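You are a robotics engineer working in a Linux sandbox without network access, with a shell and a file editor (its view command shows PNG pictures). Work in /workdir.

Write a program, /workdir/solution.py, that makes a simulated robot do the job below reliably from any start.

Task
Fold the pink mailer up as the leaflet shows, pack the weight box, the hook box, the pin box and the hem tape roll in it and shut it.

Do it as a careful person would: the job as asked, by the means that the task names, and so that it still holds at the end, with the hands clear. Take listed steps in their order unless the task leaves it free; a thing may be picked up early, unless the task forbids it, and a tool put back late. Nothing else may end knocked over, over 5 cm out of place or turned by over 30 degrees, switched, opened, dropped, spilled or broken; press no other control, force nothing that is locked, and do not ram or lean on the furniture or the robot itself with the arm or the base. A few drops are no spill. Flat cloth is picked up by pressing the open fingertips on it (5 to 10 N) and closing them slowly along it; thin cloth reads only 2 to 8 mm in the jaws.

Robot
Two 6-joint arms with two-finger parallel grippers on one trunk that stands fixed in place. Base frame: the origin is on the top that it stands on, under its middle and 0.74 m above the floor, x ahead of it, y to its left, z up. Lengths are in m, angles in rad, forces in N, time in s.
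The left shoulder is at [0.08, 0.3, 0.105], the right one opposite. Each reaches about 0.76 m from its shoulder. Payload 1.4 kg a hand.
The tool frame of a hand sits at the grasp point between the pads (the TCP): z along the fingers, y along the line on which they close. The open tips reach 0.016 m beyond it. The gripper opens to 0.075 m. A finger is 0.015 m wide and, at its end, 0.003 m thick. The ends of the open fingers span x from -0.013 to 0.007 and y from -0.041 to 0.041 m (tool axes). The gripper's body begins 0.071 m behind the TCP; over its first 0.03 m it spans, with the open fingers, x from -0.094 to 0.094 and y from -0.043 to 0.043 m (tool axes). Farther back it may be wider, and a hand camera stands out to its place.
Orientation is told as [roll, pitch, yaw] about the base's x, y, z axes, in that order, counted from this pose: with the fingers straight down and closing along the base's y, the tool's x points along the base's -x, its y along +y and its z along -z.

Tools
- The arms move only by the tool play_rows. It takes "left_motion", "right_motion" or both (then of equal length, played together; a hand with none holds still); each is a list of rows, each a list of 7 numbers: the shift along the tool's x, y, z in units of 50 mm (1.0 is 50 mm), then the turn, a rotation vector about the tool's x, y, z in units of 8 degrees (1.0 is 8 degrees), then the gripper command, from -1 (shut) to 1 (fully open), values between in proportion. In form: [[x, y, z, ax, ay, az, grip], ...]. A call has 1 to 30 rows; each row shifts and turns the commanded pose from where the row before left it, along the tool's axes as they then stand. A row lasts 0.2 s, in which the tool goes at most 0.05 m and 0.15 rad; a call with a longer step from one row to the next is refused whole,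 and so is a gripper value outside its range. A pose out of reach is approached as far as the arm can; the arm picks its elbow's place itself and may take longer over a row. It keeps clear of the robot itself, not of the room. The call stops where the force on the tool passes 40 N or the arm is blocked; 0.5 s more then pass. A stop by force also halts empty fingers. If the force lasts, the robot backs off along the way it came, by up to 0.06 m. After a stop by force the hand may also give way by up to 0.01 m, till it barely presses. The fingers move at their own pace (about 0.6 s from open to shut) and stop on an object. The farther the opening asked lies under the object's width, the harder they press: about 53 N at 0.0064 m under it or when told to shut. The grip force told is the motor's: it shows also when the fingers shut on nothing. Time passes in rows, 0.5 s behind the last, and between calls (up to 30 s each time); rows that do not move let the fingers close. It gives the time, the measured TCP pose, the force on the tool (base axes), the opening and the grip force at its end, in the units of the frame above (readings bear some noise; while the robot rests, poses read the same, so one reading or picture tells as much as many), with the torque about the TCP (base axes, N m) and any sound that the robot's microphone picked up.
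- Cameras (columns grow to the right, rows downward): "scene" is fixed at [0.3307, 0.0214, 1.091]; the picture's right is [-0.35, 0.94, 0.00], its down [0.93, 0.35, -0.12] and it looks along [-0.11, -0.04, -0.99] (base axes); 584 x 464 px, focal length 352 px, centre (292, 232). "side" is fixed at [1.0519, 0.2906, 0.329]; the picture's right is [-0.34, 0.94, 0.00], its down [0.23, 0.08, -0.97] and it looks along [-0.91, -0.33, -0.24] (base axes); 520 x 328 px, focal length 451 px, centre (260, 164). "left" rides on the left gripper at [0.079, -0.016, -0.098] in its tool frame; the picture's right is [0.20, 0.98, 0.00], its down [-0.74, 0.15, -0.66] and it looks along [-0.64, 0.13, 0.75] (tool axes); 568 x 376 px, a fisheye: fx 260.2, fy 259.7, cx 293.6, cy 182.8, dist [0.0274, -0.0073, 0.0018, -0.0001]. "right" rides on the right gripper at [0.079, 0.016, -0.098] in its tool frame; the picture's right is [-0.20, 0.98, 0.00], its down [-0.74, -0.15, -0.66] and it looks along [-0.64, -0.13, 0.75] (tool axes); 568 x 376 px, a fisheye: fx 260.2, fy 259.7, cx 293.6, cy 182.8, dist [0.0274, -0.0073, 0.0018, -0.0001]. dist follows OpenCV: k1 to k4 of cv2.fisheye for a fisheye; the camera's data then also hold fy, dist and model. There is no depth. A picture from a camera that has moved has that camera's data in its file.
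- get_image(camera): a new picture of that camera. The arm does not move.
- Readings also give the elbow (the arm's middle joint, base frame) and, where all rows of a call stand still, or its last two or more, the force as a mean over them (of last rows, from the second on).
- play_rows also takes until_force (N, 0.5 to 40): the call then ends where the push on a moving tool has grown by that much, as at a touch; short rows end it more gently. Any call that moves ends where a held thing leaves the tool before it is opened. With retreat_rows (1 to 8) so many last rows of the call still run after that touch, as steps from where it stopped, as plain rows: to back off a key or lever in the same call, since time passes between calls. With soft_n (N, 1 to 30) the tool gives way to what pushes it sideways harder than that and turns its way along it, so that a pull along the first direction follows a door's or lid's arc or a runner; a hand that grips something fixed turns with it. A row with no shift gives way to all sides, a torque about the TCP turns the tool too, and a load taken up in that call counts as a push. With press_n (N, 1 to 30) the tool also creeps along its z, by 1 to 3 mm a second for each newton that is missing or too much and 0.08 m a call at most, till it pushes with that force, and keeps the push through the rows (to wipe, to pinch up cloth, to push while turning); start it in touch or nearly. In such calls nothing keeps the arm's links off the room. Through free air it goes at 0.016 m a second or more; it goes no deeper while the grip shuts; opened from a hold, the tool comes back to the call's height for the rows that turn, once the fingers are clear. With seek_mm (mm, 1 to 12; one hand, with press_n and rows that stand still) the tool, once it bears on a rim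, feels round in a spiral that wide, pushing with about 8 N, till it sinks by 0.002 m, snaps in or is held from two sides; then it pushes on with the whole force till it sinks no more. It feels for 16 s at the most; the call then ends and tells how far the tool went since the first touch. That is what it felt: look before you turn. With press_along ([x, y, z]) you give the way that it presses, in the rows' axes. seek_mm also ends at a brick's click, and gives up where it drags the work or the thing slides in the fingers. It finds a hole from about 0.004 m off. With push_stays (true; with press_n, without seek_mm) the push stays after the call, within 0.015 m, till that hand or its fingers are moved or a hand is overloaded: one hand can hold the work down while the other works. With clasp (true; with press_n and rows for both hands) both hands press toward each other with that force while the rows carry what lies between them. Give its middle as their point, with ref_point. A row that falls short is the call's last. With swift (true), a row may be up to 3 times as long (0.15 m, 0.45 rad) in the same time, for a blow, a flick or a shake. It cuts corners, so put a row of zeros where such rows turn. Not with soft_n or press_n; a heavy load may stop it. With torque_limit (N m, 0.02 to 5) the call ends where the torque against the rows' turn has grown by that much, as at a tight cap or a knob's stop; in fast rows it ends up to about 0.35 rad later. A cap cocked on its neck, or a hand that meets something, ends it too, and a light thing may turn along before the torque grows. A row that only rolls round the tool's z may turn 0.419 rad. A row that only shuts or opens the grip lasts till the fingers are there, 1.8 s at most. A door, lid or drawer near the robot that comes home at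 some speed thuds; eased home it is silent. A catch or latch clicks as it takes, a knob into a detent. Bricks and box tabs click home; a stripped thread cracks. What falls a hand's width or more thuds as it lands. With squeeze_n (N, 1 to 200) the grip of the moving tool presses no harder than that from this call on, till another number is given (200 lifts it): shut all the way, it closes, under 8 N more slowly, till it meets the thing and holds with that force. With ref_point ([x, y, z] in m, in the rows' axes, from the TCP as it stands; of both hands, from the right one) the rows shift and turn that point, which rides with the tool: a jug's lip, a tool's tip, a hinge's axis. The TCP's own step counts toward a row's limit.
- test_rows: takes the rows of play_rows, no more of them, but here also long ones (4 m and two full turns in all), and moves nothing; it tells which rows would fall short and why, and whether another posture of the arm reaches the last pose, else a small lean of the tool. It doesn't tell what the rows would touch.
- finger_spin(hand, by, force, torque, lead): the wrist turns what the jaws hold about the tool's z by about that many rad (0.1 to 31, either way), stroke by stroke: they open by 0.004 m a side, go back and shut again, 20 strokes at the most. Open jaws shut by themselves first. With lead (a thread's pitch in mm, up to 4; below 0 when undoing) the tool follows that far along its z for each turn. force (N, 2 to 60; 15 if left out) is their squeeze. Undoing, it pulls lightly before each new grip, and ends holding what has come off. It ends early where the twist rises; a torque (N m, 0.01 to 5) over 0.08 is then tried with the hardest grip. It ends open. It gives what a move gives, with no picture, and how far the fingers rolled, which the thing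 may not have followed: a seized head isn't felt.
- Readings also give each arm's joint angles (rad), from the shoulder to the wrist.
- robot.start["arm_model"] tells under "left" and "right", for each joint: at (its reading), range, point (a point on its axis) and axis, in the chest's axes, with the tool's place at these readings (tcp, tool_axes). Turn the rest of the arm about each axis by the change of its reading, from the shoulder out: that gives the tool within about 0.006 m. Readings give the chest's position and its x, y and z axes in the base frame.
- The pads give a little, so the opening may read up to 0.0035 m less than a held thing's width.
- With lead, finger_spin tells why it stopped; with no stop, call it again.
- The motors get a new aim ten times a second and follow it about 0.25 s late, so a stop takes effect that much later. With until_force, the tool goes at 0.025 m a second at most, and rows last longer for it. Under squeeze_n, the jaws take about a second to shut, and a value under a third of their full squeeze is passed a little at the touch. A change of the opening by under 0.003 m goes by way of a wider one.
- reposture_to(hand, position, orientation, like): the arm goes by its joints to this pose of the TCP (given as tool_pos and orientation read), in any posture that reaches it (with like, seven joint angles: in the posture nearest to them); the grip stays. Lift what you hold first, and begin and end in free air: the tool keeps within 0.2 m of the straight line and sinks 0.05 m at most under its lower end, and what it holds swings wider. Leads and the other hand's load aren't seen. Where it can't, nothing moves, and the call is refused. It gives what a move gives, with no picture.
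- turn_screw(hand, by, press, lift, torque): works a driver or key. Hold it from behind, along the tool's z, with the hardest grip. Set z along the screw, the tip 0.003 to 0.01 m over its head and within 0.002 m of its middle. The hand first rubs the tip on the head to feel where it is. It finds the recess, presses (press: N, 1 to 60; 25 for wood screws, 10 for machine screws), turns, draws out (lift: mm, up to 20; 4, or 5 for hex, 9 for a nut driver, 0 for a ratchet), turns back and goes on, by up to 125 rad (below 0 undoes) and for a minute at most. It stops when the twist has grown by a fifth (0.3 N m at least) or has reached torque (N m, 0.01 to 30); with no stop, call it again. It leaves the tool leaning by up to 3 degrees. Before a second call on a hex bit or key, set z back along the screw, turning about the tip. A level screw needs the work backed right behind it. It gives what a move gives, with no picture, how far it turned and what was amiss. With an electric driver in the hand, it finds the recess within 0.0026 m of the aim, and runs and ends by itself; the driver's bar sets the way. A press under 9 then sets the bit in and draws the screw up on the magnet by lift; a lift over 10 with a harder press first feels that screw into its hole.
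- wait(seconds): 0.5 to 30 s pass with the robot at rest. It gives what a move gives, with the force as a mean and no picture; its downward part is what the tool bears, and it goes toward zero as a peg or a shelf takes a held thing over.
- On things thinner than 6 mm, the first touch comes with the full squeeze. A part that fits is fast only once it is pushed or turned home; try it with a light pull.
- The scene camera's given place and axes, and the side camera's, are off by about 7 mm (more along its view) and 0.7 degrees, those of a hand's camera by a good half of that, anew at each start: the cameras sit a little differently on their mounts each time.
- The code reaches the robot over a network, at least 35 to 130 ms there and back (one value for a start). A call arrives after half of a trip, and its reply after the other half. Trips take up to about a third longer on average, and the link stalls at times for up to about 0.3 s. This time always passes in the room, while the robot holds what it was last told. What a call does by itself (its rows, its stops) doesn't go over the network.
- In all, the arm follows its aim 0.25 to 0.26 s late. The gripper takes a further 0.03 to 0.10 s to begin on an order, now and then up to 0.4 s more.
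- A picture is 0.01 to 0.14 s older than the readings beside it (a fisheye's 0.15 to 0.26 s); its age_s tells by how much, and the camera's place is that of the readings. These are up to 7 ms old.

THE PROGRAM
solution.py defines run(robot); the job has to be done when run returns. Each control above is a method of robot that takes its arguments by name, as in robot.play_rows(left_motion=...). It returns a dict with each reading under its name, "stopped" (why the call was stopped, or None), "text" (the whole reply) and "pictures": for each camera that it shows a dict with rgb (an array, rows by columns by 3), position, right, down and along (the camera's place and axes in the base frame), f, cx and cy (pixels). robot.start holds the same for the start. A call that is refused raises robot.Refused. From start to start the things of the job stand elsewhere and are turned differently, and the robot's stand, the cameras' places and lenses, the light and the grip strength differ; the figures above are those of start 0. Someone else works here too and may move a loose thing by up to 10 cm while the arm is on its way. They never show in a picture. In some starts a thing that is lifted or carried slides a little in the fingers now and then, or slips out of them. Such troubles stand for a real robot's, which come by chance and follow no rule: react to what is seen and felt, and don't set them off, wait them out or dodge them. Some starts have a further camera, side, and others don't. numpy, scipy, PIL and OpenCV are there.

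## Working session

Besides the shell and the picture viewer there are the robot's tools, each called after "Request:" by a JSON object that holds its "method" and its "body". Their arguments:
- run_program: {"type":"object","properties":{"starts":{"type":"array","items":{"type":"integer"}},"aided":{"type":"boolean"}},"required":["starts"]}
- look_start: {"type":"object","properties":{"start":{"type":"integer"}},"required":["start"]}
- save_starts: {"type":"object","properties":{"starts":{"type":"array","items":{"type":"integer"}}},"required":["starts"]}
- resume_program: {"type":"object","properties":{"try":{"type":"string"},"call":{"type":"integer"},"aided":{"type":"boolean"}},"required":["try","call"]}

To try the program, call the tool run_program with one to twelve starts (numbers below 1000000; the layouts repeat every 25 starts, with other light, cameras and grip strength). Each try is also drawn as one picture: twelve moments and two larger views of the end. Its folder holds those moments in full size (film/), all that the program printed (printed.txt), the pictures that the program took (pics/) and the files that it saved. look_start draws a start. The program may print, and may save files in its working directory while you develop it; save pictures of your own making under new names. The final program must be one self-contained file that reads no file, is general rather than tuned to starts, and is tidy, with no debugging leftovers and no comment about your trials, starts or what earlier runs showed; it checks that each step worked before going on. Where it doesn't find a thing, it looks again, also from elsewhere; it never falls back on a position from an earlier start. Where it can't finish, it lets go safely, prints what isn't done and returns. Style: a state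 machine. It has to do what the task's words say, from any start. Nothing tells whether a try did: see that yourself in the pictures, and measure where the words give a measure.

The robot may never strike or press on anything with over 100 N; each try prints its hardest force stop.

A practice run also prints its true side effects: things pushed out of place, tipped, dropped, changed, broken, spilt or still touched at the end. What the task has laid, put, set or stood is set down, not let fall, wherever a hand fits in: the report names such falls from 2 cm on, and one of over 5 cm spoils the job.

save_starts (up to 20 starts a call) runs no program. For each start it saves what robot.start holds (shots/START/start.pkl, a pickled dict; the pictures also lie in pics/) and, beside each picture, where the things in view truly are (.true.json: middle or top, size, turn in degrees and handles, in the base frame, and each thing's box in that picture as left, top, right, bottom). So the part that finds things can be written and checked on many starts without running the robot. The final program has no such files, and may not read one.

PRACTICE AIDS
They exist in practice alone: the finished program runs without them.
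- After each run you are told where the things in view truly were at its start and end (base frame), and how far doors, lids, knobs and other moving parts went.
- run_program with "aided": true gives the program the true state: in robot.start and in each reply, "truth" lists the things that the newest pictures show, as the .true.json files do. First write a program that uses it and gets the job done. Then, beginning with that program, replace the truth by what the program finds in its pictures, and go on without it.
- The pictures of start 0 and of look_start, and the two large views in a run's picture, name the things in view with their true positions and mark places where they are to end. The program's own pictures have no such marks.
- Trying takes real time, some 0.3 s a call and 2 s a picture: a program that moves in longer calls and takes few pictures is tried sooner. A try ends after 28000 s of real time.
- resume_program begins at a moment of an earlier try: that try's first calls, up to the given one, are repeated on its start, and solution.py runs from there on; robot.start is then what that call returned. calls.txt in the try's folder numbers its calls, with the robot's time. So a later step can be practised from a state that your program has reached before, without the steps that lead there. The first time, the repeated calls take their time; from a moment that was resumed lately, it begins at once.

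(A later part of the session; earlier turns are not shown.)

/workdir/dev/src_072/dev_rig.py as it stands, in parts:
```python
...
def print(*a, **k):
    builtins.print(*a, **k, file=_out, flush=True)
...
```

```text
truly, parts that move: pink mailer left front ear turns from 90 (shut) to 0 (open) degrees: -0 at the start, -64.6 to 157.8 on the way, 89.5 at the end; pink mailer front wall turns from 90 (shut) to 0 (open) degrees: 0 at the start, -0.3 to 158 on the way, 86 at the end; pink mailer left outer wall turns from 90 (shut) to 0 (open) degrees: 0 at the start, 0 to 90.4 on the way, 89.7 at the end; pink mailer right front ear turns from 90 (shut) to 0 (open) degrees: -0 at the start, -105.3 to 165 on the way, 89.6 at the end; pink mailer left wall top turns from 90 (shut) to 0 (open) degrees: 0 at the start, 0 to 98.4 on the way, 79.8 at the end; pink mailer left inner wall turns from 90 (shut) to 0 (open) degrees: 0 at the start, 0 to 111.9 on the way, 99.4 at the end; pink mailer right lid wing turns from 90 (shut) to 0 (open) degrees: 0 at the start, 0 to 149.2 on the way, 89.1 at the end; pink mailer right outer wall turns from 90 (shut) to 0 (open) degrees: 0 at the start, 0 to 90.4 on the way, 89.7 at the end
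survey the table
fold up the front wall
fold up the back wall
fold in the right front ear
fold in the right back ear
fold in the left front ear
fold in the left back ear
roll in the left wall
roll in the right wall
set the box near the tray
pack the weight box
pack the hook box
push the first two boxes back
pack the pin box
pack the hem tape roll
set the box between the arms
fold the right lid wing
fold the left lid wing
fold the tuck flap
shut the lid
The mailer is packed and shut.

start 103: the program ran to its end; ended at 690 s after 456 calls; force stops 0; side effects: none; picture: runs/072_start103/film.png
truly, at the start (base frame, m): pink mailer middle [0.092, -0.106, 0.002], turned 45.0 degrees; weight box middle [0.403, 0.23, 0.014], turned 103.0 degrees; pink mailer inside top [0.089, -0.103, 0.003], turned 45.0 degrees; hook box middle [0.387, 0.33, 0.015], turned 96.0 degrees; pin box middle [0.326, 0.217, 0.014], turned 101.0 degrees; hem tape roll middle [0.309, 0.318, 0.015], turned 99.0 degrees; notions order tray middle [0.356, 0.274, 0.005], turned 99.0 degrees; bobbin cover middle [0.481, 0.403, 0.018], turned 45.0 degrees; thread guide post middle [0.431, 0.445, 0.027], turned 45.0 degrees; bobbin case middle [0.544, 0.332, 0.007], turned 45.0 degrees; pin rack middle [0.484, 0.442, 0.009], turned 45.0 degrees; spool felt middle [0.528, 0.45, 0.015], turned 45.0 degrees; spool pin middle [0.481, 0.495, 0.051], turned 45.0 degrees; wound bobbin middle [0.594, 0.382, 0.006], turned 45.0 degrees; hem guide middle [0.629, 0.31, 0.008], turned 45.0 degrees; pink mailer right front ear middle [0.247, -0.086, 0.002], turned to -0.0 degrees (shut 90.0, open 0.0)
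truly, at the end (base frame, m): pink mailer middle [0.264, -0.056, 0.002], turned -95.0 degrees; weight box middle [0.403, 0.23, 0.014], turned 103.0 degrees; pink mailer inside top [0.268, -0.056, 0.003], turned -95.0 degrees; hook box middle [0.387, 0.33, 0.015], turned 96.0 degrees; pin box middle [0.326, 0.217, 0.014], turned 101.0 degrees; hem tape roll middle [0.309, 0.318, 0.015], turned 99.0 degrees; pink mailer right lid wing middle [0.377, -0.178, 0.111], turned to 0.8 degrees (shut 90.0, open 0.0); notions order tray middle [0.356, 0.274, 0.005], turned 99.0 degrees; pink mailer right back ear middle [0.3, -0.155, 0.039], turned to 89.2 degrees (shut 90.0, open 0.0); pink mailer right inner wall middle [0.245, -0.257, 0.002], turned to -0.0 degrees (shut 90.0, open 0.0); pink mailer right wall top middle [0.248, -0.222, 0.002], turned to 0.0 degrees (shut 90.0, open 0.0); pink mailer tuck flap middle [0.449, -0.073, 0.177], turned to -0.9 degrees (shut 90.0, open 0.0); pink mailer lid middle [0.387, -0.067, 0.11], turned to -26.5 degrees (shut 90.0, open 0.0); pink mailer right outer wall middle [0.252, -0.186, 0.002], turned to 0.1 degrees (shut 90.0, open 0.0); thread guide post middle [0.431, 0.445, 0.027], turned 45.0 degrees; bobbin cover middle [0.481, 0.403, 0.018], turned 45.0 degrees
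truly, parts that move: pink mailer right front ear turns from 90 (shut) to 0 (open) degrees: -0 at the start, -27.9 to 16.8 on the way, 13 at the end; pink mailer right outer wall turns from 90 (shut) to 0 (open) degrees: 0 at the start, 0 to 9.9 on the way, 0.1 at the end; pink mailer right wall top turns from 90 (shut) to 0 (open) degrees: 0 at the start, 0 to 0 on the way, 0 at the end; pink mailer right inner wall turns from 90 (shut) to 0 (open) degrees: 0 at the start, 0 to 0 on the way, -0 at the end; pink mailer right back ear turns from 90 (shut) to 0 (open) degrees: 0 at the start, -5.3 to 157.4 on the way, 89.2 at the end; pink mailer front wall turns from 90 (shut) to 0 (open) degrees: 0 at the start, -1.9 to 147 on the way, 87.3 at the end; pink mailer back wall turns from 90 (shut) to 0 (open) degrees: -0 at the start, -0.2 to 137.5 on the way, 74.1 at the end; pink mailer right lid wing turns from 90 (shut) to 0 (open) degrees: 0 at the start, 0 to 2.1 on the way, 0.8 at the end
survey the table
fold up the front wall
fold up the back wall
fold in the right front ear
fold in the right back ear
fold in the left front ear
fold in the left back ear
roll in the left wall
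  the wall does not close up between the fingers
roll in the left wall
  the wall does not close up between the fingers
roll in the left wall
  the fingers missed the front wall
roll in the left wall
Not done: roll in the left wall; roll in the right wall; set the box near the tray; pack the weight box; pack the hook box; push the first two boxes back; pack the pin box; pack the hem tape roll; set the box between the arms; fold the right lid wing; fold the left lid wing; fold the tuck flap; shut the lid

start 104: the program ran to its end; ended at 781 s after 492 calls; force stops 0; side effects: none; picture: runs/072_start104/film.png
truly, at the start (base frame, m): pink mailer middle [0.233, 0.035, 0.002], turned 45.0 degrees; weight box middle [0.544, 0.328, 0.014], turned -137.0 degrees; pink mailer inside top [0.231, 0.038, 0.003], turned 45.0 degrees; hook box middle [0.465, 0.264, 0.015], turned -144.0 degrees; pin box middle [0.593, 0.267, 0.014], turned -139.0 degrees; hem tape roll middle [0.514, 0.202, 0.015], turned -141.0 degrees; pink mailer right inner wall middle [0.376, 0.178, 0.002], turned to 0.0 degrees (shut 90.0, open 0.0); notions order tray middle [0.529, 0.265, 0.005], turned -141.0 degrees; pink mailer right wall top middle [0.351, 0.153, 0.002], turned to 0.0 degrees (shut 90.0, open 0.0); pink mailer right back ear middle [0.253, 0.19, 0.002], turned to 0.0 degrees (shut 90.0, open 0.0); pink mailer right outer wall middle [0.326, 0.128, 0.002], turned to 0.0 degrees (shut 90.0, open 0.0); pink mailer right lid wing middle [0.176, 0.25, 0.002], turned to 0.0 degrees (shut 90.0, open 0.0); pink mailer right front ear middle [0.388, 0.055, 0.002], turned to -0.0 degrees (shut 90.0, open 0.0); pink mailer left front ear middle [0.213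, -0.119, 0.002], turned to -0.0 degrees (shut 90.0, open 0.0); pink mailer front wall middle [0.301, -0.033, 0.002], turned to 0.0 degrees (shut 90.0, open 0.0); pink mailer back wall middle [0.165, 0.104, 0.002], turned to -0.0 degrees (shut 90.0, open 0.0)
truly, at the end (base frame, m): pink mailer middle [0.226, 0.003, 0.002], turned -90.0 degrees; weight box middle [0.26, 0.046, 0.012], turned 93.0 degrees; pink mailer inside top [0.23, 0.003, 0.003], turned -90.0 degrees; hook box middle [0.258, -0.041, 0.013], turned 87.0 degrees; pin box middle [0.203, 0.035, 0.012], turned -92.0 degrees; hem tape roll middle [0.2, -0.036, 0.013], turned -64.0 degrees; pink mailer left wall top middle [0.226, 0.098, 0.067], turned to 80.6 degrees (shut 90.0, open 0.0); pink mailer right wall top middle [0.226, -0.092, 0.067], turned to 79.8 degrees (shut 90.0, open 0.0); pink mailer left back ear middle [0.261, 0.098, 0.032], turned to 89.6 degrees (shut 90.0, open 0.0); pink mailer right back ear middle [0.26, -0.092, 0.032], turned to 89.6 degrees (shut 90.0, open 0.0); pink mailer left outer wall middle [0.226, 0.102, 0.034], turned to 89.6 degrees (shut 90.0, open 0.0); pink mailer left inner wall middle [0.226, 0.095, 0.036], turned to 98.7 degrees (shut 90.0, open 0.0); pink mailer left lid wing middle [0.227, 0.091, 0.04], turned to 89.1 degrees (shut 90.0, open 0.0); notions order tray middle [0.529, 0.265, 0.005], turned -141.0 degrees; pink mailer right outer wall middle [0.226, -0.095, 0.034], turned to 89.7 degrees (shut 90.0, open 0.0); pink mailer right inner wall middle [0.226, -0.088, 0.036], turned to 99.4 degrees (shut 90.0, open 0.0)
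truly, parts that move: pink mailer right inner wall turns from 90 (shut) to 0 (open) degrees: 0 at the start, 0 to 111.4 on the way, 99.4 at the end; pink mailer right wall top turns from 90 (shut) to 0 (open) degrees: 0 at the start, 0 to 98.3 on the way, 79.8 at the end; pink mailer right back ear turns from 90 (shut) to 0 (open) degrees: 0 at the start, -6.4 to 154.8 on the way, 89.6 at the end; pink mailer right outer wall turns from 90 (shut) to 0 (open) degrees: 0 at the start, 0 to 90.5 on the way, 89.7 at the end; pink mailer right lid wing turns from 90 (shut) to 0 (open) degrees: 0 at the start, 0 to 151 on the way, 89.1 at the end; pink mailer right front ear turns from 90 (shut) to 0 (open) degrees: -0 at the start, -37.9 to 165.5 on the way, 89.6 at the end; pink mailer left front ear turns from 90 (shut) to 0 (open) degrees: -0 at the start, -36.9 to 165 on the way, 89.5 at the end; pink mailer front wall turns from 90 (shut) to 0 (open) degrees: 0 at the start, 0 to 149.2 on the way, 85.9 at the end
survey the table
fold up the front wall
fold up the back wall
fold in the right front ear
fold in the right back ear
fold in the left front ear
fold in the left back ear
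roll in the left wall
roll in the right wall
set the box near the tray
pack the weight box
pack the hook box
push the first two boxes back
pack the pin box
pack the hem tape roll
set the box between the arms
fold the right lid wing
fold the left lid wing
fold the tuck flap
shut the lid
The mailer is packed and shut.

start 105: the program ran to its end; ended at 848 s after 548 calls; force stops 0; side effects: none; picture: runs/072_start105/film.png
truly, at the start (base frame, m): pink mailer middle [0.092, -0.106, 0.002], turned 45.0 degrees; weight box middle [0.418, 0.296, 0.014], turned -124.0 degrees; pink mailer inside top [0.089, -0.103, 0.003], turned 45.0 degrees; hook box middle [0.355, 0.215, 0.015], turned -131.0 degrees; pin box middle [0.48, 0.247, 0.014], turned -126.0 degrees; hem tape roll middle [0.417, 0.167, 0.015], turned -128.0 degrees; notions order tray middle [0.417, 0.231, 0.005], turned -128.0 degrees; bobbin cover middle [0.481, 0.403, 0.018], turned 45.0 degrees; thread guide post middle [0.431, 0.445, 0.027], turned 45.0 degrees; bobbin case middle [0.544, 0.332, 0.007], turned 45.0 degrees; pin rack middle [0.484, 0.442, 0.009], turned 45.0 degrees; spool felt middle [0.528, 0.45, 0.015], turned 45.0 degrees; spool pin middle [0.481, 0.495, 0.051], turned 45.0 degrees; wound bobbin middle [0.594, 0.382, 0.006], turned 45.0 degrees; hem guide middle [0.629, 0.31, 0.008], turned 45.0 degrees; pink mailer right front ear middle [0.247, -0.086, 0.002], turned to -0.0 degrees (shut 90.0, open 0.0)
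truly, at the end (base frame, m): pink mailer middle [0.228, -0.003, 0.002], turned -90.0 degrees; weight box middle [0.262, 0.037, 0.012], turned 91.0 degrees; pink mailer inside top [0.232, -0.003, 0.003], turned -90.0 degrees; hook box middle [0.262, -0.05, 0.013], turned 86.0 degrees; pin box middle [0.207, 0.026, 0.012], turned -90.0 degrees; hem tape roll middle [0.206, -0.038, 0.013], turned -12.0 degrees; notions order tray middle [0.417, 0.231, 0.005], turned -128.0 degrees; thread guide post middle [0.431, 0.445, 0.027], turned 45.0 degrees; pink mailer right wall top middle [0.228, -0.098, 0.067], turned to 80.8 degrees (shut 90.0, open 0.0); bobbin cover middle [0.481, 0.403, 0.018], turned 45.0 degrees; pink mailer left wall top middle [0.227, 0.092, 0.067], turned to 84.7 degrees (shut 90.0, open 0.0); pink mailer right back ear middle [0.263, -0.098, 0.032], turned to 89.6 degrees (shut 90.0, open 0.0); pink mailer left back ear middle [0.262, 0.092, 0.032], turned to 89.6 degrees (shut 90.0, open 0.0); pink mailer right outer wall middle [0.228, -0.102, 0.034], turned to 89.6 degrees (shut 90.0, open 0.0); pink mailer right inner wall middle [0.228, -0.095, 0.036], turned to 98.5 degrees (shut 90.0, open 0.0); pink mailer right lid wing middle [0.228, -0.09, 0.04], turned to 89.4 degrees (shut 90.0, open 0.0)
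truly, parts that move: pink mailer right front ear turns from 90 (shut) to 0 (open) degrees: -0 at the start, -64.4 to 161.6 on the way, 89.6 at the end; pink mailer right outer wall turns from 90 (shut) to 0 (open) degrees: 0 at the start, 0 to 90.4 on the way, 89.6 at the end; pink mailer right wall top turns from 90 (shut) to 0 (open) degrees: 0 at the start, 0 to 99.2 on the way, 80.8 at the end; pink mailer right inner wall turns from 90 (shut) to 0 (open) degrees: 0 at the start, 0 to 110.3 on the way, 98.5 at the end; pink mailer right back ear turns from 90 (shut) to 0 (open) degrees: 0 at the start, -11.6 to 154.8 on the way, 89.6 at the end; pink mailer front wall turns from 90 (shut) to 0 (open) degrees: 0 at the start, 0 to 156.9 on the way, 86 at the end; pink mailer back wall turns from 90 (shut) to 0 (open) degrees: -0 at the start, -0.2 to 140.5 on the way, 91.1 at the end; pink mailer right lid wing turns from 90 (shut) to 0 (open) degrees: 0 at the start, 0 to 154.3 on the way, 89.4 at the end
survey the table
fold up the front wall
fold up the back wall
fold in the right front ear
fold in the right back ear
fold in the right back ear
fold in the left front ear
fold in the left back ear
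roll in the left wall
roll in the right wall
set the box near the tray
pack the weight box
pack the hook box
push the first two boxes back
pack the pin box
pack the hem tape roll
set the box between the arms
fold the right lid wing
fold the left lid wing
fold the tuck flap
shut the lid
The mailer is packed and shut.

start 106: the program ran to its end; ended at 488 s after 324 calls; force stops 1, the hardest at 41 N; side effects: none; picture: runs/072_start106/film.png
truly, at the start (base frame, m): pink mailer middle [0.163, -0.035, 0.002], turned 45.0 degrees; weight box middle [0.377, 0.382, 0.014], turned -78.0 degrees; pink mailer inside top [0.16, -0.033, 0.003], turned 45.0 degrees; hook box middle [0.391, 0.281, 0.015], turned -85.0 degrees; pin box middle [0.454, 0.393, 0.014], turned -80.0 degrees; hem tape roll middle [0.469, 0.292, 0.015], turned -82.0 degrees; notions order tray middle [0.422, 0.337, 0.005], turned -82.0 degrees; pink mailer right inner wall middle [0.306, 0.108, 0.002], turned to 0.0 degrees (shut 90.0, open 0.0); bobbin cover middle [0.552, 0.474, 0.018], turned 45.0 degrees; thread guide post middle [0.502, 0.516, 0.027], turned 45.0 degrees; bobbin case middle [0.615, 0.403, 0.007], turned 45.0 degrees; pink mailer right wall top middle [0.281, 0.083, 0.002], turned to 0.0 degrees (shut 90.0, open 0.0); pink mailer front wall middle [0.231, -0.103, 0.002], turned to 0.0 degrees (shut 90.0, open 0.0); pin rack middle [0.555, 0.513, 0.009], turned 45.0 degrees; pink mailer left front ear middle [0.143, -0.19, 0.002], turned to -0.0 degrees (shut 90.0, open 0.0); pink mailer right outer wall middle [0.255, 0.057, 0.002], turned to 0.0 degrees (shut 90.0, open 0.0)
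truly, at the end (base frame, m): pink mailer middle [0.483, -0.386, -0.64], turned 156.0 degrees; weight box middle [0.377, 0.382, 0.014], turned -78.0 degrees; pink mailer inside top [0.485, -0.382, -0.639], turned 156.0 degrees; hook box middle [0.391, 0.281, 0.015], turned -85.0 degrees; pin box middle [0.454, 0.393, 0.014], turned -80.0 degrees; hem tape roll middle [0.469, 0.292, 0.015], turned -82.0 degrees; notions order tray middle [0.422, 0.337, 0.005], turned -82.0 degrees; thread guide post middle [0.502, 0.516, 0.027], turned 45.0 degrees; bobbin cover middle [0.552, 0.474, 0.018], turned 45.0 degrees; bobbin case middle [0.615, 0.403, 0.007], turned 45.0 degrees; pin rack middle [0.555, 0.513, 0.009], turned 45.0 degrees; spool pin middle [0.552, 0.566, 0.051], turned 45.0 degrees; spool felt middle [0.598, 0.52, 0.015], turned 45.0 degrees; hem guide middle [0.699, 0.381, 0.008], turned 45.0 degrees; wound bobbin middle [0.665, 0.453, 0.006], turned 45.0 degrees
truly, parts that move: pink mailer right inner wall turns from 90 (shut) to 0 (open) degrees: 0 at the start, 0 to 0 on the way, -0 at the end; pink mailer right wall top turns from 90 (shut) to 0 (open) degrees: 0 at the start, 0 to 0 on the way, 0 at the end; pink mailer front wall turns from 90 (shut) to 0 (open) degrees: 0 at the start, 0 to 158.8 on the way, 83.7 at the end; pink mailer left front ear turns from 90 (shut) to 0 (open) degrees: -0 at the start, -70.7 to 158.4 on the way, 89.5 at the end; pink mailer right outer wall turns from 90 (shut) to 0 (open) degrees: 0 at the start, -0.1 to 3.2 on the way, -0.1 at the end; pink mailer back wall turns from 90 (shut) to 0 (open) degrees: -0 at the start, -0.4 to 136.2 on the way, 66.6 at the end; pink mailer left outer wall turns from 90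 (shut) to 0 (open) degrees: 0 at the start, 0 to 91.1 on the way, 40.5 at the end; pink mailer right front ear turns from 90 (shut) to 0 (open) degrees: -0 at the start, -70.7 to 170.8 on the way, 91.1 at the end
survey the table
fold up the front wall
fold up the back wall
fold in the right front ear
fold in the right back ear
fold in the left front ear
fold in the left back ear
roll in the left wall
  the mailer has moved
roll in the left wall
  the arm was held up: stopped in row 20 (left hand): the force on the tool passed its limit at 41 N (the readings are from after the stop); the commanded pose is now the measured one
roll in the left wall
  the mailer has moved
roll in the left wall
  the mailer has moved
Not done: roll in the left wall; roll in the right wall; set the box near the tray; pack the weight box; pack the hook box; push the first two boxes back; pack the pin box; pack the hem tape roll; set the box between the arms; fold the right lid wing; fold the left lid wing; fold the tuck flap; shut the lid

start 107: the program ran to its end; ended at 854 s after 531 calls; force stops 1, the hardest at 40 N; side effects: none; picture: runs/072_start107/film.png
truly, at the start (base frame, m): pink mailer middle [0.233, 0.035, 0.002], turned 45.0 degrees; weight box middle [0.317, 0.442, 0.014], turned -54.0 degrees; pink mailer inside top [0.231, 0.038, 0.003], turned 45.0 degrees; hook box middle [0.371, 0.355, 0.015], turned -61.0 degrees; pin box middle [0.384, 0.483, 0.014], turned -56.0 degrees; hem tape roll middle [0.438, 0.397, 0.015], turned -58.0 degrees; pink mailer left front ear middle [0.213, -0.119, 0.002], turned to -0.0 degrees (shut 90.0, open 0.0); leaflet middle [-0.06, 0.479, 0.133], turned 51.0 degrees; notions order tray middle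 [0.377, 0.419, 0.005], turned -58.0 degrees; pink mailer front wall middle [0.301, -0.033, 0.002], turned to 0.0 degrees (shut 90.0, open 0.0); pink mailer left outer wall middle [0.141, -0.057, 0.002], turned to 0.0 degrees (shut 90.0, open 0.0); pink mailer right front ear middle [0.388, 0.055, 0.002], turned to -0.0 degrees (shut 90.0, open 0.0); pink mailer left wall top middle [0.115, -0.083, 0.002], turned to 0.0 degrees (shut 90.0, open 0.0); pink mailer left inner wall middle [0.09, -0.108, 0.002], turned to 0.0 degrees (shut 90.0, open 0.0); thread guide post middle [0.573, 0.587, 0.027], turned 45.0 degrees; pink mailer right lid wing middle [0.176, 0.25, 0.002], turned to 0.0 degrees (shut 90.0, open 0.0)
truly, at the end (base frame, m): pink mailer middle [0.226, -0.003, 0.002], turned -90.0 degrees; weight box middle [0.258, 0.035, 0.012], turned -89.0 degrees; pink mailer inside top [0.23, -0.003, 0.003], turned -90.0 degrees; hook box middle [0.26, -0.047, 0.013], turned -90.0 degrees; pin box middle [0.204, 0.028, 0.012], turned -89.0 degrees; hem tape roll middle [0.205, -0.042, 0.013], turned -140.0 degrees; notions order tray middle [0.377, 0.419, 0.005], turned -58.0 degrees; pink mailer right wall top middle [0.227, -0.098, 0.067], turned to 81.1 degrees (shut 90.0, open 0.0); pink mailer left wall top middle [0.226, 0.092, 0.067], turned to 80.5 degrees (shut 90.0, open 0.0); pink mailer right back ear middle [0.261, -0.098, 0.032], turned to 89.6 degrees (shut 90.0, open 0.0); pink mailer left back ear middle [0.261, 0.092, 0.032], turned to 89.6 degrees (shut 90.0, open 0.0); pink mailer right outer wall middle [0.227, -0.101, 0.034], turned to 89.6 degrees (shut 90.0, open 0.0); pink mailer right inner wall middle [0.227, -0.094, 0.036], turned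 to 98.2 degrees (shut 90.0, open 0.0); pink mailer right lid wing middle [0.227, -0.09, 0.04], turned to 89.1 degrees (shut 90.0, open 0.0); pink mailer left outer wall middle [0.226, 0.096, 0.034], turned to 89.6 degrees (shut 90.0, open 0.0); pink mailer left inner wall middle [0.226, 0.089, 0.036], turned to 98.8 degrees (shut 90.0, open 0.0)
truly, parts that move: pink mailer left front ear turns from 90 (shut) to 0 (open) degrees: -0 at the start, -39.6 to 163 on the way, 89.5 at the end; pink mailer front wall turns from 90 (shut) to 0 (open) degrees: 0 at the start, 0 to 149.9 on the way, 86.2 at the end; pink mailer left outer wall turns from 90 (shut) to 0 (open) degrees: 0 at the start, 0 to 90.4 on the way, 89.6 at the end; pink mailer right front ear turns from 90 (shut) to 0 (open) degrees: -0 at the start, -39.6 to 166.7 on the way, 89.6 at the end; pink mailer left wall top turns from 90 (shut) to 0 (open) degrees: 0 at the start, 0 to 99.2 on the way, 80.5 at the end; pink mailer left inner wall turns from 90 (shut) to 0 (open) degrees: 0 at the start, 0 to 111 on the way, 98.8 at the end; pink mailer right lid wing turns from 90 (shut) to 0 (open) degrees: 0 at the start, 0 to 148.7 on the way, 89.1 at the end; pink mailer right outer wall turns from 90 (shut) to 0 (open) degrees: 0 at the start, 0 to 90.4 on the way, 89.6 at the end
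survey the table
fold up the front wall
fold up the back wall
fold in the right front ear
fold in the right back ear
fold in the left front ear
fold in the left back ear
roll in the left wall
  the arm was held up: stopped in row 6 (left hand): the force on the tool passed its limit at 40 N (the readings are from after the stop); the commanded pose is now the measured one
roll in the left wall
roll in the right wall
set the box near the tray
pack the weight box
pack the hook box
push the first two boxes back
pack the pin box
pack the hem tape roll
set the box between the arms
fold the right lid wing
fold the left lid wing
fold the tuck flap
shut the lid
The mailer is packed and shut.

start 108: the program ran to its end; ended at 877 s after 585 calls; force stops 0; side effects: none; picture: runs/072_start108/film.png
truly, at the start (base frame, m): pink mailer middle [0.127, -0.141, 0.002], turned 45.0 degrees; weight box middle [0.388, 0.194, 0.014], turned 149.0 degrees; pink mailer inside top [0.124, -0.139, 0.003], turned 45.0 degrees; hook box middle [0.304, 0.253, 0.015], turned 142.0 degrees; pin box middle [0.343, 0.13, 0.014], turned 147.0 degrees; hem tape roll middle [0.259, 0.188, 0.015], turned 145.0 degrees; thread guide post middle [0.467, 0.41, 0.027], turned 45.0 degrees; notions order tray middle [0.324, 0.191, 0.005], turned 145.0 degrees; bobbin cover middle [0.516, 0.368, 0.018], turned 45.0 degrees; pin rack middle [0.52, 0.407, 0.009], turned 45.0 degrees; bobbin case middle [0.58, 0.297, 0.007], turned 45.0 degrees; spool pin middle [0.516, 0.46, 0.051], turned 45.0 degrees; spool felt middle [0.563, 0.414, 0.015], turned 45.0 degrees; pink mailer right front ear middle [0.282, -0.121, 0.002], turned to -0.0 degrees (shut 90.0, open 0.0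); pink mailer front wall middle [0.195, -0.209, 0.002], turned to 0.0 degrees (shut 90.0, open 0.0); wound bobbin middle [0.629, 0.346, 0.006], turned 45.0 degrees
truly, at the end (base frame, m): pink mailer middle [0.166, -0.021, 0.002], turned -92.0 degrees; weight box middle [0.197, 0.019, 0.012], turned 90.0 degrees; pink mailer inside top [0.17, -0.021, 0.003], turned -92.0 degrees; hook box middle [0.195, -0.07, 0.013], turned 86.0 degrees; pin box middle [0.135, 0.008, 0.012], turned -92.0 degrees; hem tape roll middle [0.138, -0.059, 0.013], turned -100.0 degrees; notions order tray middle [0.324, 0.191, 0.005], turned 145.0 degrees; pink mailer right lid wing middle [0.203, -0.112, 0.129], turned to 84.4 degrees (shut 90.0, open 0.0); thread guide post middle [0.467, 0.41, 0.027], turned 45.0 degrees; pink mailer left lid wing middle [0.209, 0.067, 0.129], turned to 84.8 degrees (shut 90.0, open 0.0); bobbin cover middle [0.516, 0.368, 0.018], turned 45.0 degrees; pink mailer right back ear middle [0.199, -0.117, 0.034], turned to 89.6 degrees (shut 90.0, open 0.0); pink mailer right wall top middle [0.163, -0.116, 0.067], turned to 79.6 degrees (shut 90.0, open 0.0); pin rack middle [0.52, 0.407, 0.009], turned 45.0 degrees; pink mailer right outer wall middle [0.163, -0.119, 0.034], turned to 89.6 degrees (shut 90.0, open 0.0); pink mailer lid middle [0.23, -0.023, 0.129], turned to 4.9 degrees (shut 90.0, open 0.0)
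truly, parts that move: pink mailer right front ear turns from 90 (shut) to 0 (open) degrees: -0 at the start, -71.6 to 162.8 on the way, 89.5 at the end; pink mailer front wall turns from 90 (shut) to 0 (open) degrees: 0 at the start, -0.5 to 159.1 on the way, 86.2 at the end; pink mailer right outer wall turns from 90 (shut) to 0 (open) degrees: 0 at the start, 0 to 90.4 on the way, 89.6 at the end; pink mailer right back ear turns from 90 (shut) to 0 (open) degrees: 0 at the start, -0.5 to 145.3 on the way, 89.6 at the end; pink mailer right wall top turns from 90 (shut) to 0 (open) degrees: 0 at the start, 0 to 99 on the way, 79.6 at the end; pink mailer right inner wall turns from 90 (shut) to 0 (open) degrees: 0 at the start, 0 to 110.6 on the way, 99.7 at the end; pink mailer back wall turns from 90 (shut) to 0 (open) degrees: -0 at the start, -0.2 to 134.3 on the way, 87.4 at the end; pink mailer right lid wing turns from 90 (shut) to 0 (open) degrees: 0 at the start, 0 to 147.8 on the way, 84.4 at the end
survey the table
fold up the front wall
fold up the back wall
fold in the right front ear
fold in the right back ear
fold in the left front ear
fold in the left back ear
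roll in the left wall
roll in the right wall
set the box near the tray
pack the weight box
pack the hook box
push the first two boxes back
pack the pin box
pack the hem tape roll
set the box between the arms
fold the right lid wing
set the box between the arms
fold the left lid wing
fold the tuck flap
shut the lid
  no free way for the right arm
shut the lid
  no free way for the right arm
shut the lid
  no free way for the right arm
shut the lid
  no free way for the right arm
Not done: shut the lid

start 109: the program ran to its end; ended at 883 s after 659 calls; force stops 0; side effects: none; picture: runs/072_start109/film.png
truly, at the start (base frame, m): pink mailer middle [0.092, -0.106, 0.002], turned 45.0 degrees; weight box middle [0.418, 0.119, 0.014], turned 113.0 degrees; pink mailer inside top [0.089, -0.103, 0.003], turned 45.0 degrees; hook box middle [0.384, 0.215, 0.015], turned 106.0 degrees; pin box middle [0.345, 0.093, 0.014], turned 111.0 degrees; hem tape roll middle [0.31, 0.189, 0.015], turned 109.0 degrees; bobbin cover middle [0.481, 0.403, 0.018], turned 45.0 degrees; thread guide post middle [0.431, 0.445, 0.027], turned 45.0 degrees; notions order tray middle [0.365, 0.154, 0.005], turned 109.0 degrees; bobbin case middle [0.544, 0.332, 0.007], turned 45.0 degrees; pin rack middle [0.484, 0.442, 0.009], turned 45.0 degrees; spool felt middle [0.528, 0.45, 0.015], turned 45.0 degrees; spool pin middle [0.481, 0.495, 0.051], turned 45.0 degrees; wound bobbin middle [0.594, 0.382, 0.006], turned 45.0 degrees; hem guide middle [0.629, 0.31, 0.008], turned 45.0 degrees; pink mailer right front ear middle [0.247, -0.086, 0.002], turned to -0.0 degrees (shut 90.0, open 0.0)
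truly, at the end (base frame, m): pink mailer middle [0.257, -0.051, 0.002], turned -116.0 degrees; weight box middle [0.308, -0.031, 0.012], turned 65.0 degrees; pink mailer inside top [0.261, -0.052, 0.003], turned -116.0 degrees; hook box middle [0.27, -0.11, 0.013], turned 62.0 degrees; pin box middle [0.249, -0.01, 0.012], turned 64.0 degrees; hem tape roll middle [0.225, -0.075, 0.013], turned -155.0 degrees; pink mailer right back ear middle [0.247, -0.152, 0.033], turned to 89.6 degrees (shut 90.0, open 0.0); notions order tray middle [0.371, 0.158, 0.005], turned 112.0 degrees; pink mailer right wall top middle [0.216, -0.137, 0.067], turned to 80.0 degrees (shut 90.0, open 0.0); thread guide post middle [0.431, 0.445, 0.027], turned 45.0 degrees; pink mailer right lid wing middle [0.22, -0.13, 0.04], turned to 89.1 degrees (shut 90.0, open 0.0); pink mailer right outer wall middle [0.214, -0.14, 0.034], turned to 89.6 degrees (shut 90.0, open 0.0); pink mailer right inner wall middle [0.217, -0.133, 0.036], turned to 99.3 degrees (shut 90.0, open 0.0); bobbin cover middle [0.481, 0.403, 0.018], turned 45.0 degrees; pink mailer back wall middle [0.315, -0.078, 0.034], turned to 90.2 degrees (shut 90.0, open 0.0); bobbin case middle [0.544, 0.332, 0.007], turned 45.0 degrees
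truly, parts that move: pink mailer right front ear turns from 90 (shut) to 0 (open) degrees: -0 at the start, -65.1 to 166.3 on the way, 89.6 at the end; pink mailer right outer wall turns from 90 (shut) to 0 (open) degrees: 0 at the start, 0 to 90.4 on the way, 89.6 at the end; pink mailer right wall top turns from 90 (shut) to 0 (open) degrees: 0 at the start, -0.1 to 98.5 on the way, 80 at the end; pink mailer right inner wall turns from 90 (shut) to 0 (open) degrees: 0 at the start, 0 to 111.1 on the way, 99.3 at the end; pink mailer right back ear turns from 90 (shut) to 0 (open) degrees: 0 at the start, -12.7 to 155.3 on the way, 89.6 at the end; pink mailer front wall turns from 90 (shut) to 0 (open) degrees: 0 at the start, 0 to 157.2 on the way, 86.2 at the end; pink mailer back wall turns from 90 (shut) to 0 (open) degrees: -0 at the start, -0.1 to 126.1 on the way, 90.2 at the end; pink mailer right lid wing turns from 90 (shut) to 0 (open) degrees: 0 at the start, 0 to 149.9 on the way, 89.1 at the end
survey the table
fold up the front wall
fold up the back wall
fold in the right front ear
fold in the right back ear
fold in the left front ear
fold in the left back ear
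roll in the left wall
roll in the right wall
set the box near the tray
pack the weight box
pack the hook box
push the first two boxes back
pack the pin box
pack the hem tape roll
set the box between the arms
fold the right lid wing
set the box between the arms
fold the left lid wing
fold the tuck flap
shut the lid
The mailer is packed and shut.

start 110: the program ran to its end; ended at 778 s after 493 calls; force stops 0; side effects: none; picture: runs/072_start110/film.png
truly, at the start (base frame, m): pink mailer middle [0.163, -0.035, 0.002], turned 45.0 degrees; weight box middle [0.343, 0.446, 0.014], turned -119.0 degrees; pink mailer inside top [0.16, -0.033, 0.003], turned 45.0 degrees; hook box middle [0.287, 0.361, 0.015], turned -126.0 degrees; pin box middle [0.408, 0.403, 0.014], turned -121.0 degrees; hem tape roll middle [0.353, 0.317, 0.015], turned -123.0 degrees; notions order tray middle [0.348, 0.382, 0.005], turned -123.0 degrees; pink mailer right inner wall middle [0.306, 0.108, 0.002], turned to 0.0 degrees (shut 90.0, open 0.0); bobbin cover middle [0.552, 0.474, 0.018], turned 45.0 degrees; thread guide post middle [0.502, 0.516, 0.027], turned 45.0 degrees; bobbin case middle [0.615, 0.403, 0.007], turned 45.0 degrees; pink mailer right wall top middle [0.281, 0.083, 0.002], turned to 0.0 degrees (shut 90.0, open 0.0); pink mailer front wall middle [0.231, -0.103, 0.002], turned to 0.0 degrees (shut 90.0, open 0.0); pin rack middle [0.555, 0.513, 0.009], turned 45.0 degrees; pink mailer right outer wall middle [0.255, 0.057, 0.002], turned to 0.0 degrees (shut 90.0, open 0.0); pink mailer right back ear middle [0.183, 0.119, 0.002], turned to 0.0 degrees (shut 90.0, open 0.0)
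truly, at the end (base frame, m): pink mailer middle [0.237, 0.0, 0.002], turned -91.0 degrees; weight box middle [0.269, 0.034, 0.012], turned 91.0 degrees; pink mailer inside top [0.241, 0.0, 0.003], turned -91.0 degrees; hook box middle [0.268, -0.05, 0.013], turned 85.0 degrees; pin box middle [0.218, 0.031, 0.012], turned -91.0 degrees; hem tape roll middle [0.216, -0.042, 0.013], turned 154.0 degrees; notions order tray middle [0.348, 0.382, 0.005], turned -123.0 degrees; pink mailer left wall top middle [0.238, 0.095, 0.067], turned to 80.6 degrees (shut 90.0, open 0.0); pink mailer right wall top middle [0.235, -0.095, 0.067], turned to 79.7 degrees (shut 90.0, open 0.0); pink mailer left back ear middle [0.274, 0.094, 0.033], turned to 89.6 degrees (shut 90.0, open 0.0); pink mailer right back ear middle [0.271, -0.096, 0.033], turned to 89.6 degrees (shut 90.0, open 0.0); pink mailer left outer wall middle [0.238, 0.098, 0.034], turned to 89.6 degrees (shut 90.0, open 0.0); pink mailer right outer wall middle [0.235, -0.099, 0.034], turned to 89.6 degrees (shut 90.0, open 0.0); pink mailer left lid wing middle [0.24, 0.087, 0.04], turned to 89.1 degrees (shut 90.0, open 0.0); pink mailer left inner wall middle [0.238, 0.091, 0.036], turned to 98.6 degrees (shut 90.0, open 0.0); pink mailer right lid wing middle [0.238, -0.088, 0.04], turned to 89.1 degrees (shut 90.0, open 0.0)
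truly, parts that move: pink mailer right inner wall turns from 90 (shut) to 0 (open) degrees: 0 at the start, 0 to 111.1 on the way, 99.6 at the end; pink mailer right wall top turns from 90 (shut) to 0 (open) degrees: 0 at the start, 0 to 98.6 on the way, 79.7 at the end; pink mailer front wall turns from 90 (shut) to 0 (open) degrees: 0 at the start, -0.1 to 159.1 on the way, 85.9 at the end; pink mailer right outer wall turns from 90 (shut) to 0 (open) degrees: 0 at the start, 0 to 90.4 on the way, 89.6 at the end; pink mailer right back ear turns from 90 (shut) to 0 (open) degrees: 0 at the start, -7.2 to 146.3 on the way, 89.6 at the end; pink mailer back wall turns from 90 (shut) to 0 (open) degrees: -0 at the start, -0.1 to 138.4 on the way, 89.3 at the end; pink mailer right front ear turns from 90 (shut) to 0 (open) degrees: -0 at the start, -71.6 to 165 on the way, 89.6 at the end; pink mailer left outer wall turns from 90 (shut) to 0 (open) degrees: 0 at the start, 0 to 90.4 on the way, 89.6 at the end
survey the table
fold up the front wall
fold up the back wall
fold in the right front ear
fold in the right back ear
fold in the left front ear
fold in the left back ear
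roll in the left wall
roll in the right wall
set the box near the tray
pack the weight box
pack the hook box
push the first two boxes back
pack the pin box
pack the hem tape roll
set the box between the arms
fold the right lid wing
fold the left lid wing
fold the tuck flap
shut the lid
The mailer is packed and shut.

start 111: the program ran to its end; ended at 898 s after 591 calls; force stops 0; side effects: none; picture: runs/072_start111/film.png
truly, at the start (base frame, m): pink mailer middle [0.14, 0.09, 0.002], turned 90.0 degrees; weight box middle [0.162, 0.475, 0.014], turned 96.0 degrees; pink mailer inside top [0.136, 0.09, 0.003], turned 90.0 degrees; hook box middle [0.159, 0.577, 0.015], turned 89.0 degrees; pin box middle [0.084, 0.473, 0.014], turned 94.0 degrees; hem tape roll middle [0.08, 0.575, 0.015], turned 92.0 degrees; pink mailer right front ear middle [0.235, 0.214, 0.002], turned to -0.0 degrees (shut 90.0, open 0.0); pink mailer right inner wall middle [0.14, 0.292, 0.002], turned to 0.0 degrees (shut 90.0, open 0.0); pink mailer front wall middle [0.236, 0.09, 0.002], turned to 0.0 degrees (shut 90.0, open 0.0); pink mailer right outer wall middle [0.14, 0.221, 0.002], turned to 0.0 degrees (shut 90.0, open 0.0); pink mailer left front ear middle [0.235, -0.034, 0.002], turned to -0.0 degrees (shut 90.0, open 0.0); pink mailer left inner wall middle [0.14, -0.112, 0.002], turned to 0.0 degrees (shut 90.0, open 0.0); pink mailer left wall top middle [0.14, -0.077, 0.002], turned to 0.0 degrees (shut 90.0, open 0.0); notions order tray middle [0.121, 0.525, 0.005], turned 92.0 degrees; pink mailer right back ear middle [0.045, 0.214, 0.002], turned to 0.0 degrees (shut 90.0, open 0.0); pink mailer left outer wall middle [0.14, -0.041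, 0.002], turned to 0.0 degrees (shut 90.0, open 0.0)
truly, at the end (base frame, m): pink mailer middle [0.22, 0.016, 0.002], turned -74.0 degrees; weight box middle [0.241, 0.064, 0.012], turned -74.0 degrees; pink mailer inside top [0.224, 0.017, 0.003], turned -74.0 degrees; hook box middle [0.266, -0.017, 0.013], turned -77.0 degrees; pin box middle [0.187, 0.038, 0.012], turned -75.0 degrees; hem tape roll middle [0.21, -0.026, 0.013], turned 27.0 degrees; pink mailer right wall top middle [0.247, -0.075, 0.067], turned to 79.7 degrees (shut 90.0, open 0.0); pink mailer left wall top middle [0.194, 0.108, 0.067], turned to 77.7 degrees (shut 90.0, open 0.0); pink mailer right outer wall middle [0.248, -0.078, 0.034], turned to 89.7 degrees (shut 90.0, open 0.0); pink mailer right back ear middle [0.28, -0.065, 0.032], turned to 89.6 degrees (shut 90.0, open 0.0); pink mailer left outer wall middle [0.193, 0.111, 0.034], turned to 89.7 degrees (shut 90.0, open 0.0); pink mailer right inner wall middle [0.246, -0.071, 0.036], turned to 99.6 degrees (shut 90.0, open 0.0); pink mailer left inner wall middle [0.195, 0.104, 0.036], turned to 101.6 degrees (shut 90.0, open 0.0); pink mailer left lid wing middle [0.196, 0.099, 0.04], turned to 92.9 degrees (shut 90.0, open 0.0); pink mailer right front ear middle [0.211, -0.086, 0.035], turned to 89.6 degrees (shut 90.0, open 0.0); pink mailer back wall middle [0.281, 0.034, 0.034], turned to 91.2 degrees (shut 90.0, open 0.0)
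truly, parts that move: pink mailer right front ear turns from 90 (shut) to 0 (open) degrees: -0 at the start, -74.6 to 156.5 on the way, 89.6 at the end; pink mailer right inner wall turns from 90 (shut) to 0 (open) degrees: 0 at the start, 0 to 112 on the way, 99.6 at the end; pink mailer front wall turns from 90 (shut) to 0 (open) degrees: 0 at the start, -0.5 to 160 on the way, 86 at the end; pink mailer right outer wall turns from 90 (shut) to 0 (open) degrees: 0 at the start, -0.1 to 90.4 on the way, 89.7 at the end; pink mailer left front ear turns from 90 (shut) to 0 (open) degrees: -0 at the start, -74.6 to 155.9 on the way, 89.6 at the end; pink mailer left inner wall turns from 90 (shut) to 0 (open) degrees: 0 at the start, 0 to 111.4 on the way, 101.6 at the end; pink mailer left wall top turns from 90 (shut) to 0 (open) degrees: 0 at the start, -0.1 to 99.1 on the way, 77.7 at the end; pink mailer right back ear turns from 90 (shut) to 0 (open) degrees: 0 at the start, -6 to 148.9 on the way, 89.6 at the end
survey the table
fold up the front wall
fold up the back wall
fold in the right front ear
fold in the right back ear
fold in the left front ear
fold in the left back ear
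roll in the left wall
roll in the right wall
set the box near the tray
pack the weight box
pack the hook box
push the first two boxes back
pack the pin box
pack the hem tape roll
set the box between the arms
fold the right lid wing
fold the left lid wing
fold the tuck flap
shut the lid
The mailer is packed and shut.
```

View /workdir/runs/072_start103/film.png

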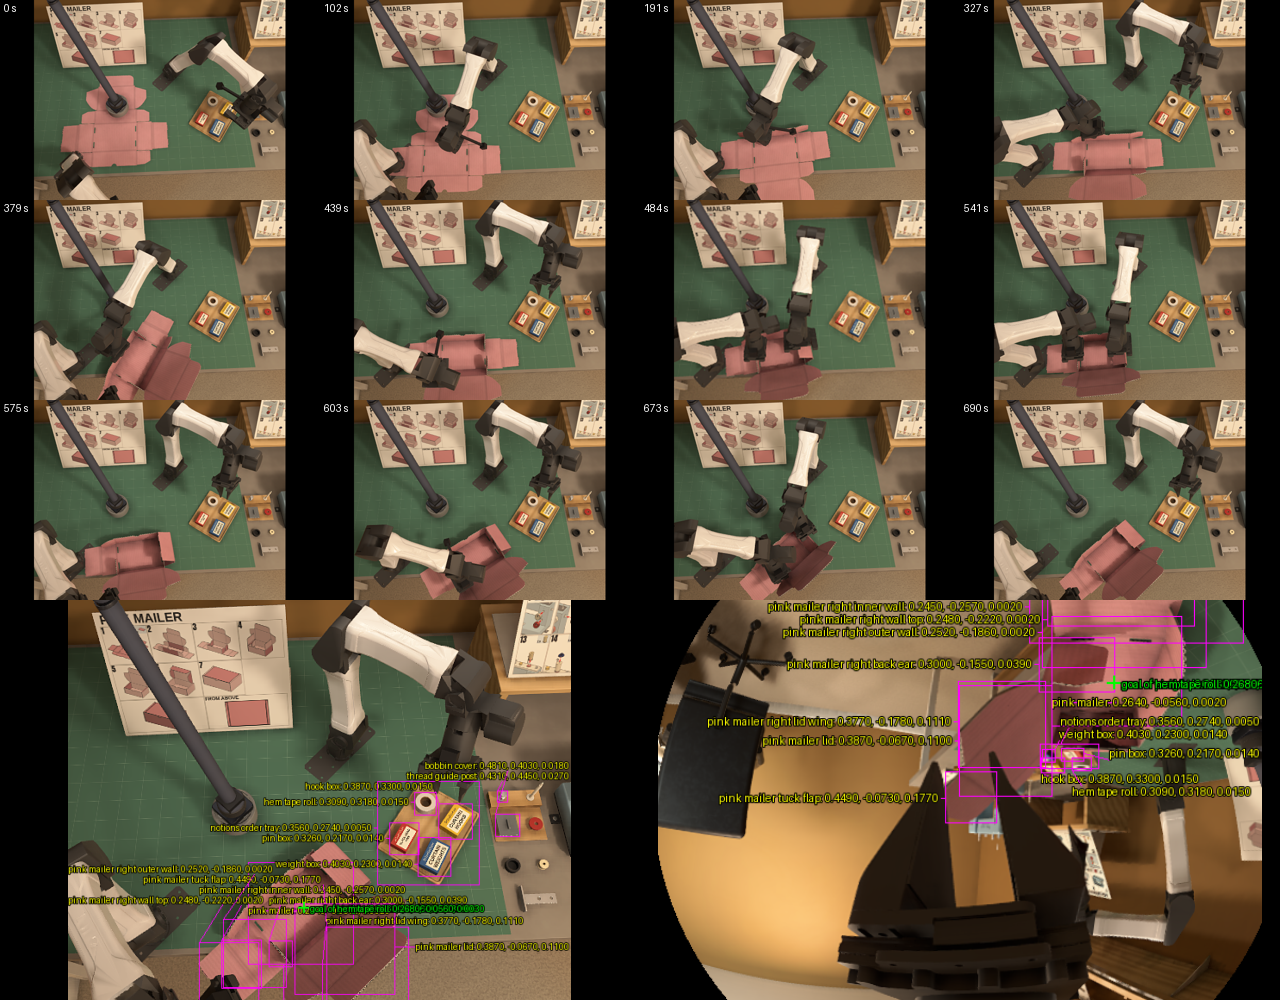

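```bash
cd /workdir/runs; ls 072_start103 072_start103/film; ls 072_start103/pics | wc -l; ls 072_start103/pics | head -8; head -c 1500 072_start103/calls.txt; cat 072_start103/pics/$(ls 072_start103/pics | grep json | sed -n 20p); du -sh . ; df -h /workdir | tail -1
```

```text
072_start103:
calls.txt
film
film.png
pics
printed.txt
solution.py

072_start103/film:
00_0s.png
01_102s.png
02_191s.png
03_327s.png
04_379s.png
05_439s.png
06_484s.png
07_541s.png
08_575s.png
09_603s.png
10_673s.png
11_690s.png
426
000_left.json
000_left.png
000_right.json
000_right.png
000_scene.json
000_scene.png
000_side.json
000_side.png
1 0.1 s get_image
2 3.6 s play_rows
3 4.7 s wait
4 4.8 s get_image
5 7.0 s play_rows
6 8.1 s wait
7 8.2 s get_image
8 8.4 s get_image
9 13.6 s play_rows
10 14.8 s wait
11 14.8 s get_image
12 18.7 s play_rows
13 19.8 s wait
14 19.9 s get_image
15 20.1 s get_image
16 23.6 s play_rows
17 24.7 s wait
18 24.8 s get_image
19 27.4 s play_rows
20 28.6 s wait
21 28.6 s get_image
22 28.8 s get_image
23 31.5 s play_rows
24 38.3 s play_rows
25 39.5 s play_rows
26 40.6 s wait
27 40.7 s get_image
28 43.6 s play_rows
29 44.7 s wait
30 44.8 s get_image
31 48.5 s play_rows
32 49.6 s wait
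33 49.7 s get_image
34 51.6 s play_rows
35 52.7 s wait
36 52.8 s get_image
37 57.5 s play_rows
38 58.6 s wait
39 58.7 s get_image
40 62.5 s play_rows
41 63.6 s wait
42 63.8 s get_image
43 70.4 s play_rows
44 71.3 s play_rows
45 71.4 s get_image
46 80.6 s play_rows
47 80.7 s get_image
48 80.8 s get_image
49 83.4 s play_rows
50 85.6 s play_rows
51 85.7 s get_image
52 85.8 s get_image
53 88.2 s play_rows
54 88.3 s get_image
55 88.5 s get_image
56 90.8 s play_rows
57 90.9 s get_image
58 91.0 s get_image
59 93.5 s play_rows
60 93.6 s get_image
61 93.7 s get_image
62 95.3 s play_rows
63 95.4 s get_image
64 95.5 s get_image
65 96.7 s play_rows
66 98.1 s play_rows
67 98.2 s get_image
68 98.4 s get_image
69 98.5 s get_image
70 99.9 s play_rows
71 101.8 s play_rows
72 101.9 s get_image
73 102.0 s get_image
74 104.8 s play_rows
75 108.4 s play_rows
76 108.5 s get_image
77 108.6 s get_image
78 115.5 s play_rows
79 116.5 {"position": [0.3645, -0.108, 0.2749], "right": [0.9498, 0.0707, -0.3047], "down": [-0.0174, -0.9608, -0.277], "along": [-0.3123, 0.2684, -0.9113], "f": 260.2, "cx": 293.6, "cy": 182.8, "fy": 259.7, "dist": [0.0274, -0.0073, 0.0018, -0.0001], "model": "fisheye", "age_s": 0.171}7.5G	.
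/dev/vda        252G  9.5G   72G  12% /
```

```bash
cd /workdir/runs; cat > /tmp/cs.py <<'E'
import sys,glob,cv2,numpy as np,os
run=glob.glob(f'/workdir/runs/{sys.argv[1]}')[0]; a,b=map(int,sys.argv[2:4]); cams=sys.argv[4].split(',') if len(sys.argv)>4 else ['scene']
step=int(sys.argv[5]) if len(sys.argv)>5 else 1
fs=[f for f in sorted(glob.glob(run+'/pics/*.png')) if a<=int(os.path.basename(f).split('_')[0])<=b and os.path.basename(f)[:-4].split('_')[1] in cams][::step]
ims=[]
for f in fs:
    im=cv2.imread(f)
    if 'scene' in f: im=im[150:464,0:400]
    im=cv2.resize(im,(400,300) if len(fs)<=12 else (320,240),interpolation=cv2.INTER_AREA); cv2.putText(im,os.path.basename(f)[:-4],(4,16),0,.55,(0,255,255),2); ims.append(im)
c=4 if len(fs)<=12 else 5
while len(ims)%c: ims.append(0*ims[0])
cv2.imwrite('/tmp/cs.png',np.vstack([np.hstack(ims[i:i+c]) for i in range(0,len(ims),c)])); print(len(fs))
E
ls 072_start103/pics/*.png | xargs -n1 basename | sed 's/.png//' | tr '\n' ' ' | cut -c1-2600; grep -n wait 072_start103/calls.txt | tail -12 | cut -d: -f2 | tr '\n' ';'
```

```text
000_left 000_right 000_scene 000_side 001_scene 004_left 008_left 009_scene 013_left 017_left 018_scene 021_left 025_left 026_scene 032_right 036_right 040_right 043_right 047_right 051_right 055_scene 058_scene 059_left 062_scene 063_right 065_scene 066_right 068_scene 069_right 071_scene 072_right 074_scene 075_right 078_scene 079_left 080_right 083_scene 084_left 088_scene 089_right 097_scene 098_left 099_right 103_scene 104_right 107_scene 108_left 109_right 111_scene 112_left 113_right 115_scene 116_left 117_right 121_scene 122_right 125_scene 126_left 127_right 129_scene 130_left 131_right 133_scene 134_left 135_right 138_scene 139_left 142_scene 143_right 152_scene 153_left 154_right 157_scene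 158_left 161_scene 162_left 163_right 166_scene 167_left 168_right 171_scene 172_right 176_scene 177_left 178_right 181_scene 182_left 183_right 186_scene 187_right 192_scene 193_left 194_right 197_scene 198_left 199_right 201_scene 202_left 203_right 206_scene 207_right 210_scene 211_left 212_right 214_scene 215_left 219_scene 220_left 221_right 224_scene 225_left 226_right 228_scene 229_left 230_right 233_scene 234_left 237_scene 238_left 239_right 241_scene 242_left 243_right 245_scene 246_left 247_right 250_scene 251_right 254_scene 255_left 256_right 258_scene 259_left 263_scene 264_left 265_right 267_scene 268_left 269_right 272_scene 273_left 276_scene 277_left 278_right 281_scene 282_left 283_right 285_scene 286_left 287_right 290_scene 291_right 293_scene 294_left 295_right 298_scene 299_left 307_scene 308_left 331_scene 332_left 333_right 337_scene 338_left 339_right 342_scene 343_right 345_scene 346_left 347_right 350_scene 351_left 367_scene 368_left 369_right 372_scene 373_left 374_right 377_scene 378_left 383_scene 384_left 385_right 388_scene 389_left 390_right 392_scene 393_left 396_scene 397_left 398_right 401_scene 402_left 403_right 405_scene 406_left 407_right 410_scene 411_right 413_scene 414_left 415_right 418_scene 419_left 462_scene 463_left 464_right 469_scene 470_left 471_right 474_scene 475_left 476_right 
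26 40.6 s wait;29 44.7 s wait;32 49.6 s wait;35 52.7 s wait;38 58.6 s wait;41 63.6 s wait;80 125.1 s wait;131 221.3 s wait;156 266.0 s wait;172 302.7 s wait;199 341.3 s wait;243 405.2 s wait;
```

```bash
cd /workdir/runs; python3 /tmp/cs.py 072_start103 161 183 scene,left,right
```

```text
14
```

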